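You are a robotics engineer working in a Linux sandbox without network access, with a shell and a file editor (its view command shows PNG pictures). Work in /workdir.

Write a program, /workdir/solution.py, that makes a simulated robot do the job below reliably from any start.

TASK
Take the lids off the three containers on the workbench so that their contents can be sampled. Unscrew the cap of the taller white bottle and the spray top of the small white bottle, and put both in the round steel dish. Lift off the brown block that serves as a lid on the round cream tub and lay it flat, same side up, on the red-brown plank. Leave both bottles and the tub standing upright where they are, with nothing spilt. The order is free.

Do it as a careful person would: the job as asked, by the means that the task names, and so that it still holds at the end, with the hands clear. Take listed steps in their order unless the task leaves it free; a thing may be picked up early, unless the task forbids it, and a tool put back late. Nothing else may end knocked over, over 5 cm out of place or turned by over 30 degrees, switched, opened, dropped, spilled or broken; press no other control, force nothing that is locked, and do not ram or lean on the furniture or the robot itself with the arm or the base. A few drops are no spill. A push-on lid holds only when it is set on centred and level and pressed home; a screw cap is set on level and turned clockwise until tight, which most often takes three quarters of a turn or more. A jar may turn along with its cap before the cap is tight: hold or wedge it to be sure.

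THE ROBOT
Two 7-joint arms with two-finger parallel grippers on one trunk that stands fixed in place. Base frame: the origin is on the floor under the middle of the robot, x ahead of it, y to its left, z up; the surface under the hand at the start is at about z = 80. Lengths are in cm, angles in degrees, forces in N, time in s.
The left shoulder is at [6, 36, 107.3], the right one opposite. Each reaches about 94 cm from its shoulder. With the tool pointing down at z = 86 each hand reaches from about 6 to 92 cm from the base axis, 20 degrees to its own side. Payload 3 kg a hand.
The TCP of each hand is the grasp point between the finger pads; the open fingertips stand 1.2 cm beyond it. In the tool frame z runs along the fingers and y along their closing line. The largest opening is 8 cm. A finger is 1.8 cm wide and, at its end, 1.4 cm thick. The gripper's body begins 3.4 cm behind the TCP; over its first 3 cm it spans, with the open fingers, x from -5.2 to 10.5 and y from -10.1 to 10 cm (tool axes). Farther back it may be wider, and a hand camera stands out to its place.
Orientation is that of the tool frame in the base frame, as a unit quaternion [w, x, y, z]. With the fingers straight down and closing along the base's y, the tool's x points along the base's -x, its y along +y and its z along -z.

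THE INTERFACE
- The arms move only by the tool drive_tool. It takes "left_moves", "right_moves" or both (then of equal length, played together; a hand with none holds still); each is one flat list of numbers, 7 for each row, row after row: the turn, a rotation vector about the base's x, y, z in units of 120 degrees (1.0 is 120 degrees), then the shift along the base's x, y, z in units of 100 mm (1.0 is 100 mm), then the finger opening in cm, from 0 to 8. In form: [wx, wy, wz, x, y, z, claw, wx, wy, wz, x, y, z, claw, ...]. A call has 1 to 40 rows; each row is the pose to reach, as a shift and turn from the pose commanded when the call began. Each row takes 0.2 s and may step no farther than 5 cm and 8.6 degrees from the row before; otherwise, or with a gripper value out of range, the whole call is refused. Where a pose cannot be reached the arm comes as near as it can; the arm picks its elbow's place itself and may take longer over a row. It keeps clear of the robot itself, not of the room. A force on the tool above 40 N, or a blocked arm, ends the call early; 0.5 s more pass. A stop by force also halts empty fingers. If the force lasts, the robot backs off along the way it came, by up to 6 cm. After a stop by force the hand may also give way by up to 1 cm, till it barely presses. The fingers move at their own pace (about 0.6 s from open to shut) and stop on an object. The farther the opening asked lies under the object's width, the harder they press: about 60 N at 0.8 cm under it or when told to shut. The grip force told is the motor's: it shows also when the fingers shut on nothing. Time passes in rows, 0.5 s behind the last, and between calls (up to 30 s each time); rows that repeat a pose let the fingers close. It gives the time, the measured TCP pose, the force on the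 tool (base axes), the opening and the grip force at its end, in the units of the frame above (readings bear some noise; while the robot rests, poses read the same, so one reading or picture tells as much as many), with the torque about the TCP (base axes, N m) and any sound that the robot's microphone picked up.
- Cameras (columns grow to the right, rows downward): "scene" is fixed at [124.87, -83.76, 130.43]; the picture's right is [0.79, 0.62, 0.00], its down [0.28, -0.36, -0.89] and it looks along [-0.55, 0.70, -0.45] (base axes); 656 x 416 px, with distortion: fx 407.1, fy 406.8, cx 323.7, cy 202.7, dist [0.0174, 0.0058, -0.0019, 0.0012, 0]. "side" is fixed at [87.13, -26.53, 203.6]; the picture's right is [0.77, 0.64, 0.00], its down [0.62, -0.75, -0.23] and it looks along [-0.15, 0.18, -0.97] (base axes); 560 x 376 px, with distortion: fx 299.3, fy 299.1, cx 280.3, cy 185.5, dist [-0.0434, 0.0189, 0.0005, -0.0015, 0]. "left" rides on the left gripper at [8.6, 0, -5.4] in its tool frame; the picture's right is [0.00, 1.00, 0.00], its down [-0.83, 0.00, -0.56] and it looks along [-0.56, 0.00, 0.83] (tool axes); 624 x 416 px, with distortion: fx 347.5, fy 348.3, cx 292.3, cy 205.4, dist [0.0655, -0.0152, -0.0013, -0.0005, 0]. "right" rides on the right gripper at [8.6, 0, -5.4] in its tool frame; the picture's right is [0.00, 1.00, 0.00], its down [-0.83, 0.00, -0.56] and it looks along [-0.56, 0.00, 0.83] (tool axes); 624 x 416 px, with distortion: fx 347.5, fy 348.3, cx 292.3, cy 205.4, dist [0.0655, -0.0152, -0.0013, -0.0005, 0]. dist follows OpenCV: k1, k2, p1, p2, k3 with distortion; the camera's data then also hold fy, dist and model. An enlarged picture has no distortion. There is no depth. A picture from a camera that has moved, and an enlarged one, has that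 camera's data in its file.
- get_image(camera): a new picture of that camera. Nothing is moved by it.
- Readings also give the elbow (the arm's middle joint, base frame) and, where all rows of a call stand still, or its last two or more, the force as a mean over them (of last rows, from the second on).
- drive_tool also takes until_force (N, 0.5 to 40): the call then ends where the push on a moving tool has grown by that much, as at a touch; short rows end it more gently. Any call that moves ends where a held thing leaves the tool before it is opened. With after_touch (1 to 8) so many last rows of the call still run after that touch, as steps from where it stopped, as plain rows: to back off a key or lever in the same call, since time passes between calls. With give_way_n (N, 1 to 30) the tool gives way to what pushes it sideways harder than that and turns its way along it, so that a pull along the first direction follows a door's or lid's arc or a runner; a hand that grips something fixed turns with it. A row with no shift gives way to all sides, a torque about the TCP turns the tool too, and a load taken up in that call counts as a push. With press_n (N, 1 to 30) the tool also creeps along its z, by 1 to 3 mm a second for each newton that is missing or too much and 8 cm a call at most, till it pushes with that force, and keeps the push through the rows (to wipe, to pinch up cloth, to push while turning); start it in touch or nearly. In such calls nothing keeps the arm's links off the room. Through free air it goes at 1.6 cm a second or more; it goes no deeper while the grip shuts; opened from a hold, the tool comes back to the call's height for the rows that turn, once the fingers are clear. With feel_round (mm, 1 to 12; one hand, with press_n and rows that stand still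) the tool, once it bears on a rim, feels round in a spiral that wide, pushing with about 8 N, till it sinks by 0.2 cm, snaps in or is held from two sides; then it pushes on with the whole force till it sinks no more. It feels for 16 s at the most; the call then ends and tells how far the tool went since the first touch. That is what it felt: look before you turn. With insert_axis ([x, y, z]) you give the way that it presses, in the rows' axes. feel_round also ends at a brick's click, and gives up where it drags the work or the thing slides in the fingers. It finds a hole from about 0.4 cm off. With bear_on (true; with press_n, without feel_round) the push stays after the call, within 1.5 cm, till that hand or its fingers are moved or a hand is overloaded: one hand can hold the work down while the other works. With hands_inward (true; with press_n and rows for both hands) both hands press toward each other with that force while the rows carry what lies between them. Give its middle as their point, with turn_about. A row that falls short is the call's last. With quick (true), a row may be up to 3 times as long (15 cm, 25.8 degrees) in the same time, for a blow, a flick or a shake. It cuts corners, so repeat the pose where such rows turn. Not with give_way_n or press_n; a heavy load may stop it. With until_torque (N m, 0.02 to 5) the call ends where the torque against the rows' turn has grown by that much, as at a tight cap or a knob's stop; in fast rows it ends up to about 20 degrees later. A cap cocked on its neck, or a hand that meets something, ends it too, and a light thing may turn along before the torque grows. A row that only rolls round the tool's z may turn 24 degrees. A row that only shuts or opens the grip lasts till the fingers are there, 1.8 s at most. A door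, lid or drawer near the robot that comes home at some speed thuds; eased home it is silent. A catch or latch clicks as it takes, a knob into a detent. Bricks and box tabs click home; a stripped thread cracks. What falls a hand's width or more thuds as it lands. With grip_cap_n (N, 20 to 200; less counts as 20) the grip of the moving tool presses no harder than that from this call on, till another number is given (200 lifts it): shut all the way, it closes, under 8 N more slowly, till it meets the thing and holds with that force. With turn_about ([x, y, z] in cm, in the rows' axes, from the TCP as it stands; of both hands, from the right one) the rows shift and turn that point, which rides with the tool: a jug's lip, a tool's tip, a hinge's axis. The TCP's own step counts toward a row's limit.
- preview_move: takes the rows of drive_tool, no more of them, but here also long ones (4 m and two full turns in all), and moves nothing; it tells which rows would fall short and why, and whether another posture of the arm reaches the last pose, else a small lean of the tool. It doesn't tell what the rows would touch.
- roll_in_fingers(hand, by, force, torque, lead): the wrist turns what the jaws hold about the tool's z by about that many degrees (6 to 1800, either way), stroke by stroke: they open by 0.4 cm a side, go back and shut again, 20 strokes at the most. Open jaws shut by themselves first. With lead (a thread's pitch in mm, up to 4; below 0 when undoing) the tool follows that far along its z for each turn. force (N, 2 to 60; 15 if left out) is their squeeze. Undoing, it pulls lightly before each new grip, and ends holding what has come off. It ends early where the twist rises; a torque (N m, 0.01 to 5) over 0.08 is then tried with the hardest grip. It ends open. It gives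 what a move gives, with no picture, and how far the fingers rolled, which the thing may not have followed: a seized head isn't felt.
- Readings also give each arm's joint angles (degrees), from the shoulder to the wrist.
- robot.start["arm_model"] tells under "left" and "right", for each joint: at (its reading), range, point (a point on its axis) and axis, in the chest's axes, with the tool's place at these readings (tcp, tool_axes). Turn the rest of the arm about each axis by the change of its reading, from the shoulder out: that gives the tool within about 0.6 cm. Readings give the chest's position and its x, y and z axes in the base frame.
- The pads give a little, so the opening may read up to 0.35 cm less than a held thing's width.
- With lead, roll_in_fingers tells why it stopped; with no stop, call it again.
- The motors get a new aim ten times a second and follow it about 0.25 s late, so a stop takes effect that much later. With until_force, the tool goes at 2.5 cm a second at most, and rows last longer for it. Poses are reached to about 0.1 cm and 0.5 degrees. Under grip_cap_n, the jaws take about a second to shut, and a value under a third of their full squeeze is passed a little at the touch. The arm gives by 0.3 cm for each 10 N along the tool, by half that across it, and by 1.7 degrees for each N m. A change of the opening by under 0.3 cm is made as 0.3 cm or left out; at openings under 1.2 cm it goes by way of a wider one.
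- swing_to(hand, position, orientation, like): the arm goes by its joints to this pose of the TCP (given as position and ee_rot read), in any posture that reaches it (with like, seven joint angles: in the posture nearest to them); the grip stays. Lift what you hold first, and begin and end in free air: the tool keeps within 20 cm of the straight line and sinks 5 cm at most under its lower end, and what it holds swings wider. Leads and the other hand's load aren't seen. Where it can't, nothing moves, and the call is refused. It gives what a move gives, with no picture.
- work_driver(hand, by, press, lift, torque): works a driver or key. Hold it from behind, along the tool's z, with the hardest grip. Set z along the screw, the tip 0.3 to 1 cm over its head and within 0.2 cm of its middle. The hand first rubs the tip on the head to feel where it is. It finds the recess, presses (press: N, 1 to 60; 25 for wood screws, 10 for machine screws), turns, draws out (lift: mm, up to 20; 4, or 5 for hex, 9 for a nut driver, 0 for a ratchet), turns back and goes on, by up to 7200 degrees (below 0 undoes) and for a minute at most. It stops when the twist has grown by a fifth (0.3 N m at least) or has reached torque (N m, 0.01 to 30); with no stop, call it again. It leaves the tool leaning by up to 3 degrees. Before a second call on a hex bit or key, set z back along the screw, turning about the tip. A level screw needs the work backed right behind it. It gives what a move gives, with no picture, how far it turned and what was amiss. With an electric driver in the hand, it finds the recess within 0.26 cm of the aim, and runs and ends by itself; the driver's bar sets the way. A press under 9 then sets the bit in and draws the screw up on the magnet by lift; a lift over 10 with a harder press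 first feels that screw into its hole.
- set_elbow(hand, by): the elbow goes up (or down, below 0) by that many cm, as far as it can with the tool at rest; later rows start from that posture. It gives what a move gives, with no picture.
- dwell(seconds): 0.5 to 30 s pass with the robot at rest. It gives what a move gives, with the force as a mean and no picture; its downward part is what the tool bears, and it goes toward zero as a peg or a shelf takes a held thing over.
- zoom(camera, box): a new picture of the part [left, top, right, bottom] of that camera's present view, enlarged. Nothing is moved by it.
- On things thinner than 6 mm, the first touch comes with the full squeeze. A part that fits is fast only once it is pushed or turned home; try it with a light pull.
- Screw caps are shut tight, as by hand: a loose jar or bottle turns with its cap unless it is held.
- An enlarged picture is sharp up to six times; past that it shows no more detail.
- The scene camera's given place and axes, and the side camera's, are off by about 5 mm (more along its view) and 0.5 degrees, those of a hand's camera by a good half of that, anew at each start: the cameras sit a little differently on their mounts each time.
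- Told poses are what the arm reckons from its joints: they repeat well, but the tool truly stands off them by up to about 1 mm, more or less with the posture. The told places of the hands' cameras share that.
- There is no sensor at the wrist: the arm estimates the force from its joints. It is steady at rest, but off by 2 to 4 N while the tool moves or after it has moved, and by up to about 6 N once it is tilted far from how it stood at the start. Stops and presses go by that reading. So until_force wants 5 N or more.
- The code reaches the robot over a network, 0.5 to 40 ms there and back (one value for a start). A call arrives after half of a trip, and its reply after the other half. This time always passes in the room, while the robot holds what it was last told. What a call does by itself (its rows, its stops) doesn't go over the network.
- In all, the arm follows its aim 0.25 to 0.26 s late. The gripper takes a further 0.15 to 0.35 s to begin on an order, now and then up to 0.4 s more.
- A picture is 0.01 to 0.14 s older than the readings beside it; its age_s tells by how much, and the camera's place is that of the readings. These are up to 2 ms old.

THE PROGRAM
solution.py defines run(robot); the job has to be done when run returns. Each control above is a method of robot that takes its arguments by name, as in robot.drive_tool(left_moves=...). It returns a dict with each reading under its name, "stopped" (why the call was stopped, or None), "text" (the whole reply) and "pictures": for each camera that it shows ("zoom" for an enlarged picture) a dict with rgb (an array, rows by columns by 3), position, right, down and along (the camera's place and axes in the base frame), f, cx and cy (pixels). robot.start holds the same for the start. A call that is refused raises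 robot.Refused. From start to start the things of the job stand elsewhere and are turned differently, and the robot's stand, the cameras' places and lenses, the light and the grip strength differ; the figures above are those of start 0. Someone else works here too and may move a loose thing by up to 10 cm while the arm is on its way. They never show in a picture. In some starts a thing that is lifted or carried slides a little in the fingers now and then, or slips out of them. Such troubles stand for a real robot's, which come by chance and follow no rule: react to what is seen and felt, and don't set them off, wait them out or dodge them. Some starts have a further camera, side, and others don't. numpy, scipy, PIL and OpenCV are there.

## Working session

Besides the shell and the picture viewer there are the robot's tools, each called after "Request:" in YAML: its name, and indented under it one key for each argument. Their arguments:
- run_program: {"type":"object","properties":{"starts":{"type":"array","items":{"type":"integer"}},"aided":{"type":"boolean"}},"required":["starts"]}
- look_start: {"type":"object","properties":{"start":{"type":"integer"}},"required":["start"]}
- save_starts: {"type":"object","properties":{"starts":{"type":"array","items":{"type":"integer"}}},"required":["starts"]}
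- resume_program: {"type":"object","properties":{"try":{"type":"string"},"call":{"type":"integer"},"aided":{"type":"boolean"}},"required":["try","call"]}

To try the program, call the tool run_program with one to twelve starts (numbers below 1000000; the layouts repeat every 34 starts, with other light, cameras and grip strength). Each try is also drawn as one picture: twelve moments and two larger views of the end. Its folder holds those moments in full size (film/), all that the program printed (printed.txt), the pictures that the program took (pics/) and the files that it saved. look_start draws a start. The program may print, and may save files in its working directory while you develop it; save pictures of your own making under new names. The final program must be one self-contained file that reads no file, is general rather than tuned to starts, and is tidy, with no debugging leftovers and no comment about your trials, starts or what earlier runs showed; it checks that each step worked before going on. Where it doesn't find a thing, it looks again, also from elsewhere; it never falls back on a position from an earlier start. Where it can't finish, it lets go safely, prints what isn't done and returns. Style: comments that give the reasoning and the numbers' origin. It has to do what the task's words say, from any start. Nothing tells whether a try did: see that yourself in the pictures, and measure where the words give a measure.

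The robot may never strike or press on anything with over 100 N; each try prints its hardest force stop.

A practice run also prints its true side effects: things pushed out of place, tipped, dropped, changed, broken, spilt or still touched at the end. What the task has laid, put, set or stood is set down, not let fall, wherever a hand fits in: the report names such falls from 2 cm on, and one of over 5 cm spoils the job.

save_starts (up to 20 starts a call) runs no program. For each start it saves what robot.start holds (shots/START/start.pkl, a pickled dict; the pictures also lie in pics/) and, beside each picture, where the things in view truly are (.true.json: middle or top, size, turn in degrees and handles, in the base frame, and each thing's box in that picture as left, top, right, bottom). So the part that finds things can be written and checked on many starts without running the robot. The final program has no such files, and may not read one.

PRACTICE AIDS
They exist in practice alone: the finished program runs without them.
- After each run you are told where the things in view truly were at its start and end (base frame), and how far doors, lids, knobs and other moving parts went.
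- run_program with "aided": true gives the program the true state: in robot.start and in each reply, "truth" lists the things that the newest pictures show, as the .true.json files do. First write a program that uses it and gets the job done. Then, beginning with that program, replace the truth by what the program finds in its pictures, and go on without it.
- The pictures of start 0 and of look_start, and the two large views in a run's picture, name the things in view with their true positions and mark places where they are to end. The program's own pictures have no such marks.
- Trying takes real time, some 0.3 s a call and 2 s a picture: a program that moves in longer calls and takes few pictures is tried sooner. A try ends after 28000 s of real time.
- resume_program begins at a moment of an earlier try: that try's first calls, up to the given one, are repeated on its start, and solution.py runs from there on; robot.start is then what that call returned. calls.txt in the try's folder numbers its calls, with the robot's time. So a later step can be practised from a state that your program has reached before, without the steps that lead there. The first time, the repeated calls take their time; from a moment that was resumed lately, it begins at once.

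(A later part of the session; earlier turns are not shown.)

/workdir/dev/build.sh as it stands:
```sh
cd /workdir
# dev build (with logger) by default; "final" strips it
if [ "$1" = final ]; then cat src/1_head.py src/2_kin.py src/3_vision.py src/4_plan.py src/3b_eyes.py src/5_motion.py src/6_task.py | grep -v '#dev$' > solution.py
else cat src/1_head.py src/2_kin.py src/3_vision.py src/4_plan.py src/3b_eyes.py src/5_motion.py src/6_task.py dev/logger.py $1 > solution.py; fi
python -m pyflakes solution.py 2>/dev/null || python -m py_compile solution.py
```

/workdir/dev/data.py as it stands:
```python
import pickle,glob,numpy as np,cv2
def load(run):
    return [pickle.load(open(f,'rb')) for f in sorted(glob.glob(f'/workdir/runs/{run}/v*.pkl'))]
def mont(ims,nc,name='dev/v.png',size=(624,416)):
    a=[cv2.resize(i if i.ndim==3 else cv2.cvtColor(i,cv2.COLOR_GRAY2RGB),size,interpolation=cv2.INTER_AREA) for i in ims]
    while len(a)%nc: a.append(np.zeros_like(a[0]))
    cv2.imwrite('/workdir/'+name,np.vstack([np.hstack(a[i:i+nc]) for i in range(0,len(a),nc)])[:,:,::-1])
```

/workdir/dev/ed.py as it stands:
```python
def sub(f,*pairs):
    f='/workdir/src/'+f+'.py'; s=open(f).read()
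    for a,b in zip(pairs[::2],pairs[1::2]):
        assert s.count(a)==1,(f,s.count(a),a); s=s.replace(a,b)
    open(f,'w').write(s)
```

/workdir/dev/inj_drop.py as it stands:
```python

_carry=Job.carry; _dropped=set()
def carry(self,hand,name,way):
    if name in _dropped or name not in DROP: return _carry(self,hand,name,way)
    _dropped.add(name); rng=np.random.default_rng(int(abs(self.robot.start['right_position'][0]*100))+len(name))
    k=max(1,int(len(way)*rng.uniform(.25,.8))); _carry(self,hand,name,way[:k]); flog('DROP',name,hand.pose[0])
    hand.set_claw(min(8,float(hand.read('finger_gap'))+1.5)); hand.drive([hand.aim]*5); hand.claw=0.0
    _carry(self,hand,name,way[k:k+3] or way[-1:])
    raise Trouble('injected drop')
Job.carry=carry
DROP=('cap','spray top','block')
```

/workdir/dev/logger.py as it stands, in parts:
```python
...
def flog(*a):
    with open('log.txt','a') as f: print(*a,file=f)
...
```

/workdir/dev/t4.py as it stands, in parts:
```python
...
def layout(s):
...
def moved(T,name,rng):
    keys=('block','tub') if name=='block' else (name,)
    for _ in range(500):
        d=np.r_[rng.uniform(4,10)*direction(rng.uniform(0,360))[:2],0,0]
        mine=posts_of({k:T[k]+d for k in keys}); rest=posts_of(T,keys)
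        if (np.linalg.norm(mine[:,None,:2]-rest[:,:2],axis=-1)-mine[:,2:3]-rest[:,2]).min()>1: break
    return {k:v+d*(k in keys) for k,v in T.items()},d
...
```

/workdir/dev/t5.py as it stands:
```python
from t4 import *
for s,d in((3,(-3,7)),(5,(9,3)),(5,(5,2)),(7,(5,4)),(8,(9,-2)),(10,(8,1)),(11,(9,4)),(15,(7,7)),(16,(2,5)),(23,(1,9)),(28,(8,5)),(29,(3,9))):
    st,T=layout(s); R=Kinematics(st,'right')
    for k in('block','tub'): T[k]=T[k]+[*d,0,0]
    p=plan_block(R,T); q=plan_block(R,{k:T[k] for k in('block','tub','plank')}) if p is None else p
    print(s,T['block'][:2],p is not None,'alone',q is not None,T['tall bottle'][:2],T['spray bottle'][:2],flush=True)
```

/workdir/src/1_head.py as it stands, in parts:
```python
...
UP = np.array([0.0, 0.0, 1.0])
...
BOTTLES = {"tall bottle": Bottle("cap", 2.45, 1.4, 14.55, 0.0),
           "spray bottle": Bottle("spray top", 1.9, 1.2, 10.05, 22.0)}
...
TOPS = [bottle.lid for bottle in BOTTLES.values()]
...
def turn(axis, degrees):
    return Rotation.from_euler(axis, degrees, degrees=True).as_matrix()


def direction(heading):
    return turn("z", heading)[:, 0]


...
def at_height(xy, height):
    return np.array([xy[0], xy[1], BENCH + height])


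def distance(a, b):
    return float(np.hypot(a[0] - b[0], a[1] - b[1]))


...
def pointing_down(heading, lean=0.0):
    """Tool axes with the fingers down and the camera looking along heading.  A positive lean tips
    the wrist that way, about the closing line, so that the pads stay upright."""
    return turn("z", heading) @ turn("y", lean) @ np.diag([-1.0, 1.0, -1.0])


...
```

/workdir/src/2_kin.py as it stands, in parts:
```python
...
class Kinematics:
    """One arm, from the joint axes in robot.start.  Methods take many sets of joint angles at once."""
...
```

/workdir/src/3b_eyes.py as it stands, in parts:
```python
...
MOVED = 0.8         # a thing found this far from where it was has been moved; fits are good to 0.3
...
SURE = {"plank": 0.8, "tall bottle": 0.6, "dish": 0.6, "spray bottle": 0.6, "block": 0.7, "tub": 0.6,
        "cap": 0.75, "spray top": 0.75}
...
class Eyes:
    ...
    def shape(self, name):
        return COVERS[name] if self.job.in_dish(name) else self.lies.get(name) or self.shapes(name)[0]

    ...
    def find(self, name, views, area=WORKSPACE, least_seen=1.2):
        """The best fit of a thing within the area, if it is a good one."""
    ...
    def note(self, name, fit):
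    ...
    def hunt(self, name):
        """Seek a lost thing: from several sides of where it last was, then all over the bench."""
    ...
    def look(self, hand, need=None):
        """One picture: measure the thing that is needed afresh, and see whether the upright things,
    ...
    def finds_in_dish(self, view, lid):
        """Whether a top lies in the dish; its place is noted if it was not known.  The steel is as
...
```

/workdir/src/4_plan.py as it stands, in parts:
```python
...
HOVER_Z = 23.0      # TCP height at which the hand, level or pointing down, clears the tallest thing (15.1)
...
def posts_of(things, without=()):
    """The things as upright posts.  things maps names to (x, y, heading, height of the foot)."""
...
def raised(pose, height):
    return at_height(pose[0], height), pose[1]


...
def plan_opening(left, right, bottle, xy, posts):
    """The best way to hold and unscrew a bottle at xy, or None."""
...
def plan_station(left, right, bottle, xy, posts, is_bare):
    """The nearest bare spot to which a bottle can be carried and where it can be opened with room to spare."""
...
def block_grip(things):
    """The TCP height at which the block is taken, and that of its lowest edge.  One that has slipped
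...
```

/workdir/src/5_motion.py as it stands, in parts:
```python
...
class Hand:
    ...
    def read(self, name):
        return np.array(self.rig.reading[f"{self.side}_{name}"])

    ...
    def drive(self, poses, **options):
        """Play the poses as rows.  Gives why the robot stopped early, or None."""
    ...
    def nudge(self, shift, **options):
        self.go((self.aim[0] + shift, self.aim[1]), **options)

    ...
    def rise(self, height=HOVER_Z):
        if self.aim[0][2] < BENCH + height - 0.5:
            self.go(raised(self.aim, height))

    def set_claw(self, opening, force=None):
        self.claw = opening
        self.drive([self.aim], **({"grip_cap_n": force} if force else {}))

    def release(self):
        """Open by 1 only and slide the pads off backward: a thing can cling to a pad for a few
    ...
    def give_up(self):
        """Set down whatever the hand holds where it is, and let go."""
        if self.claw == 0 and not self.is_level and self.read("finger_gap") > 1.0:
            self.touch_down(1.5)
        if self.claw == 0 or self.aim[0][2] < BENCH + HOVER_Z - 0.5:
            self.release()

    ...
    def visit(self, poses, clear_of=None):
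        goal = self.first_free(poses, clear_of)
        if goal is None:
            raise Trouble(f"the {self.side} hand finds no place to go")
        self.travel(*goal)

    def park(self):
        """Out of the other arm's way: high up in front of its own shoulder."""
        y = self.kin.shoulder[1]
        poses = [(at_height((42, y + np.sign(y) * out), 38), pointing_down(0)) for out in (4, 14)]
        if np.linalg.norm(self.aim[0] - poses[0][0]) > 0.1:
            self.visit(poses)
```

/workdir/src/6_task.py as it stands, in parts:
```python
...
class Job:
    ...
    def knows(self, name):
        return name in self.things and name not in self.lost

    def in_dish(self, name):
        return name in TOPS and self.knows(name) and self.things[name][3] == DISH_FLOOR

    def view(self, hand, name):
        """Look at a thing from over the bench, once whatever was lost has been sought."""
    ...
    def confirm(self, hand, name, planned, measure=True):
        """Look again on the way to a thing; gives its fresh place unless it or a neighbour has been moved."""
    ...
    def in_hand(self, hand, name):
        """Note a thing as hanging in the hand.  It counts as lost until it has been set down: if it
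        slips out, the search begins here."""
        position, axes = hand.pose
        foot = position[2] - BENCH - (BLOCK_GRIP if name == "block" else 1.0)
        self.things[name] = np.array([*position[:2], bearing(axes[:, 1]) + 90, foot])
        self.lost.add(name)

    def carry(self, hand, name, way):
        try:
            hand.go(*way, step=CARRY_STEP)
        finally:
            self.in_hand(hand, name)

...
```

```bash
cd /workdir/dev; python - <<'E'
from ed import sub
sub('4_plan','''    # Leaning adds reach.  Beyond these angles the hand's camera or body would meet the plank or the block.
    for shift, lean in itertools.product((0, 3, 6, 9, 11.5, -4, -8), (0, -12, 12, -24, 24, 35)):''',
'''    # Leaning, and gripping 3 off the middle to that side, add reach and get the hand past a
    # neighbour.  Beyond these angles its camera would meet the plank, or its body the block.
    grips = [(lean, 0) for lean in (0, -12, 12, -24, 24)], [(35, 0), (-24, -3), (24, 3), (35, 3)]
    for shift, lean, off in ((shift, *grip) for kind in grips for shift in (0, 3, 6, 9, 11.5, -4, -8) for grip in kind):''',
'''grasp = at_height(block, block_grip(things)[0]), pointing_down(heading, lean)''','''grasp = at_height(block, block_grip(things)[0]) + off * direction(heading), pointing_down(heading, lean)''',
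'''    goal = plank[:2] + shift * direction(plank[2])[:2]
''','''    goal = at_height(plank, 0) + shift * direction(plank[2]) + turn("z", spin) @ (grasp[0] - at_height(block, 0))
''')
sub('6_task','''        grasp, shift, spin, joints = plan
        hand.set_claw(8.0)''','''        grasp, shift, spin, joints = plan
        off = grasp[0] - at_height(planned["block"], 0)
        hand.set_claw(8.0)''','''            block = self.confirm(hand, "block", planned)
            grasp = np.r_[block[:2], grasp[0][2]], grasp[1]
''','''            grasp = at_height(self.confirm(hand, "block", planned), 0) + off, grasp[1]
''','''        self.eyes.look(hand, need="block")
        self.view(hand, "plank")
''','''        self.things["block"][:2] -= (turn("z", spin) @ off)[:2]
        self.eyes.look(hand, need="block")
        self.view(hand, "plank")
''')
sub('3b_eyes','''        near = distance(fit.place, place) < 2 * MOVED
        if fit.support < ((SURE[name] - 0.1) * (1 - fit.blank) if near else SURE[name]):
            # Its outline is not there.  The task says that things are moved by 10 at most.
            fit = self.find(name, [view], place[:2] + [[-13], [13]], least_seen=0.5)
''','''        around = place[:2] + [[-13], [13]]          # the task says that things are moved by 10 at most
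        near = distance(fit.place, place) < 2 * MOVED
        if fit.support < ((SURE[name] - 0.1) * (1 - fit.blank) if near else SURE[name]):
            fit = self.find(name, [view], around, least_seen=0.5)
        elif name == "plank" and fit.support < 0.9:     # moved lengthwise, it still fits but for its ends
            fit = max(fit, self.find(name, [view], around, least_seen=0.5) or fit, key=lambda fit: fit.support)
''')
E
python t5.py; cat > t6.py <<'E'
from t4 import *
rng=np.random.default_rng(int(sys.argv[1])); bad=0;n=0
for s in range(int(sys.argv[1]),34,2):
    st,T=layout(s); L,R=Kinematics(st,'left'),Kinematics(st,'right'); T['block']=T['plank']+[0,0,0,1.8]
    for name in('tall bottle','spray bottle','dish'):
        for _ in range(50):
            M,d=moved(T,name,rng)
            if M[name][0]>min(50,T[name][0]): break
        for b in BOTTLES:
            if name!='dish' and b!=name and distance(M[name],M[b])>20: continue
            if name=='dish' and distance(M[name],M[b])>22: continue
            posts=posts_of(M,[b]); xy=M[b][:2]; n+=1
            if not plan_opening(L,R,BOTTLES[b],xy,posts) and plan_station(L,R,BOTTLES[b],xy,posts,lambda p:p[0]>53) is None:
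                bad+=1; print(s,'moved',name,d[:2].round(),'fails',b,{k:M[k][:2].round().tolist() for k in(*BOTTLES,'tub','dish')},flush=True)
print(bad,n)
E
(python t6.py 0 > o0.txt 2>&1 &) ; timeout 500 python t6.py 1 > o1.txt 2>&1; cat o0.txt o1.txt
```

```text
3 [65.  7.] True alone True [55.1  7.4] [68.6 24.7]
5 [87.  3.] False alone False [75.1 18.7] [75.2 37.5]
5 [83.  2.] False alone False [75.1 18.7] [75.2 37.5]
7 [83. -1.] False alone False [75.5 29.1] [58.9 36.2]
8 [82. -2.] True alone True [65.7 11.7] [65.5 25. ]
10 [81.  1.] True alone True [61.2 35.8] [59.7 12.4]
11 [82. -1.] True alone True [70.6 33.9] [69. 12.]
15 [85.  2.] False alone False [59.9  6.5] [66.1 19.7]
16 [80.  0.] True alone True [63.1  7.2] [77.2 15.6]
23 [74. -1.] True alone True [64.7 -0.6] [77.4 16.7]
28 [81.  0.] True alone True [63.  11.6] [55.5 22.2]
29 [81. -1.] True alone True [65.3  5.8] [72.6 10.6]
30 moved tall bottle [8. 4.] fails spray bottle {'tall bottle': [62.0, 29.0], 'spray bottle': [67.0, 32.0], 'tub': [73.0, -5.0], 'dish': [68.0, 49.0]}
1 75
1 moved tall bottle [ 5. -2.] fails tall bottle {'tall bottle': [65.0, -3.0], 'spray bottle': [71.0, 17.0], 'tub': [68.0, -10.0], 'dish': [55.0, 33.0]}
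13 moved dish [ 2. -8.] fails tall bottle {'tall bottle': [77.0, 13.0], 'spray bottle': [69.0, 8.0], 'tub': [73.0, -10.0], 'dish': [62.0, 24.0]}
2 59
```

```bash
cd /workdir/dev; cat > inj_move2.py <<'E'

_moved=set()
def corrupt(self,name,tag):
    if (name,tag) in _moved: return
    _moved.add((name,tag))
    rng=np.random.default_rng(int(abs(self.robot.start['right_position'][0]*100))+len(name)*7+ord(tag[0]))
    keys=('block','tub') if name=='block' else (name,)+tuple(k for k in TOPS if name=='dish' and self.in_dish(k))
    for _ in range(200):
        d=np.r_[rng.uniform(4,10)*direction(rng.uniform(0,360))[:2],0,0]
        mine=posts_of({k:self.things[k]+d for k in keys}); rest=posts_of(self.things,keys)
        if (np.linalg.norm(mine[:,None,:2]-rest[:,:2],axis=-1)-mine[:,2:3]-rest[:,2]).min()>2 and d[0]<3: break
    for k in keys: self.things[k]=self.things[k]+d
    flog('STEP MOVE',name,d.round(1))
_view=Job.view
def view(self,hand,name):
    out=_view(self,hand,name)
    if name=='block': corrupt(self,'plank','a')
    return out
Job.view=view
_put=Job.put_in_dish
def put_in_dish(self,lid):
    corrupt(self,'dish',lid); _put(self,lid)
Job.put_in_dish=put_in_dish
E
cd ..; sh dev/build.sh dev/inj_move2.py
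```

```text
(no output)
```

Request:
run_program:
  starts: [32,33]
  aided: true

```text
start 32: the program ran to its end; ended at 431 s after 297 calls; force stops 0; side effects: none; picture: runs/026_start32/film.png
truly, at the start (base frame, cm): refill bottle middle [60.6, 4.0, 87.4], turned 134.0 degrees; steel parts dish middle [58.8, 41.1, 81.9], turned -21.0 degrees; small spray bottle middle [68.1, 16.0, 85.1], turned 11.0 degrees; sanding block middle [73.0, -5.0, 90.0], turned 90.0 degrees; hardwood plank middle [82.0, -26.0, 80.9], turned -171.0 degrees; bottle cap middle [60.6, 4.0, 94.3], turned 134.0 degrees; spray button middle [68.1, 16.0, 91.5], slid to -0.0 (shut 0.0, open 0.4); sprayer collar middle [68.1, 16.0, 89.8], turned 11.0 degrees; screw tub middle [73.0, -5.0, 84.3], turned 90.0 degrees
truly, at the end (base frame, cm): refill bottle middle [60.4, 3.6, 87.4], turned 129.0 degrees; steel parts dish middle [58.7, 42.0, 81.9], turned -23.0 degrees; small spray bottle middle [68.1, 16.2, 85.1], turned 11.0 degrees; sanding block middle [82.0, -25.8, 83.3], turned 10.0 degrees; hardwood plank middle [82.0, -26.0, 80.9], turned -171.0 degrees; bottle cap middle [60.4, 41.4, 81.2], turned 45.0 degrees; sprayer collar middle [61.8, 30.4, 81.3], turned -168.0 degrees; spray button middle [62.0, 28.8, 80.9], slid to -0.0 (shut 0.0, open 0.4)
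truly, parts that move: spray button slides from 0 (shut) to 4 (open) mm: -0 at the start, -0 to -0 on the way, -0 at the end
the plank is not where it was; looking again
the dish is not where it was; looking again

start 33: the program ran to its end; ended at 409 s after 275 calls; force stops 0; side effects: none; picture: runs/026_start33/film.png
truly, at the start (base frame, cm): refill bottle middle [53.4, -1.9, 87.4], turned 122.0 degrees; steel parts dish middle [62.7, 44.9, 81.9], turned 92.0 degrees; small spray bottle middle [64.8, 25.6, 85.1], turned 72.0 degrees; sanding block middle [73.0, -10.0, 90.0], turned 90.0 degrees; hardwood plank middle [84.4, -23.0, 80.9], turned 3.0 degrees; spray button middle [64.8, 25.6, 91.5], slid to -0.0 (shut 0.0, open 0.4); sprayer collar middle [64.8, 25.6, 89.8], turned 72.0 degrees; bottle cap middle [53.4, -1.9, 94.3], turned 122.0 degrees; screw tub middle [73.0, -10.0, 84.3], turned 90.0 degrees
truly, at the end (base frame, cm): refill bottle middle [53.5, -2.0, 87.4], turned 122.0 degrees; steel parts dish middle [62.7, 44.9, 81.9], turned 92.0 degrees; small spray bottle middle [64.8, 25.5, 85.1], turned 71.0 degrees; sanding block middle [84.9, -23.1, 83.3], turned 4.0 degrees; hardwood plank middle [84.4, -22.9, 80.9], turned 3.0 degrees; spray button middle [62.2, 45.7, 82.8], slid to -0.0 (shut 0.0, open 0.4); bottle cap middle [63.2, 43.4, 81.8], turned 37.0 degrees; sprayer collar middle [62.2, 45.7, 81.1], turned -52.0 degrees
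truly, parts that move: spray button slides from 0 (shut) to 4 (open) mm: -0 at the start, -0 to -0 on the way, -0 at the end; battery release button slides from 0 (shut) to 4 (open) mm: -0 at the start, -0 to -0 on the way, -0 at the end
the block does not lie squarely on the plank; looking again
the dish is not where it was; looking again
```

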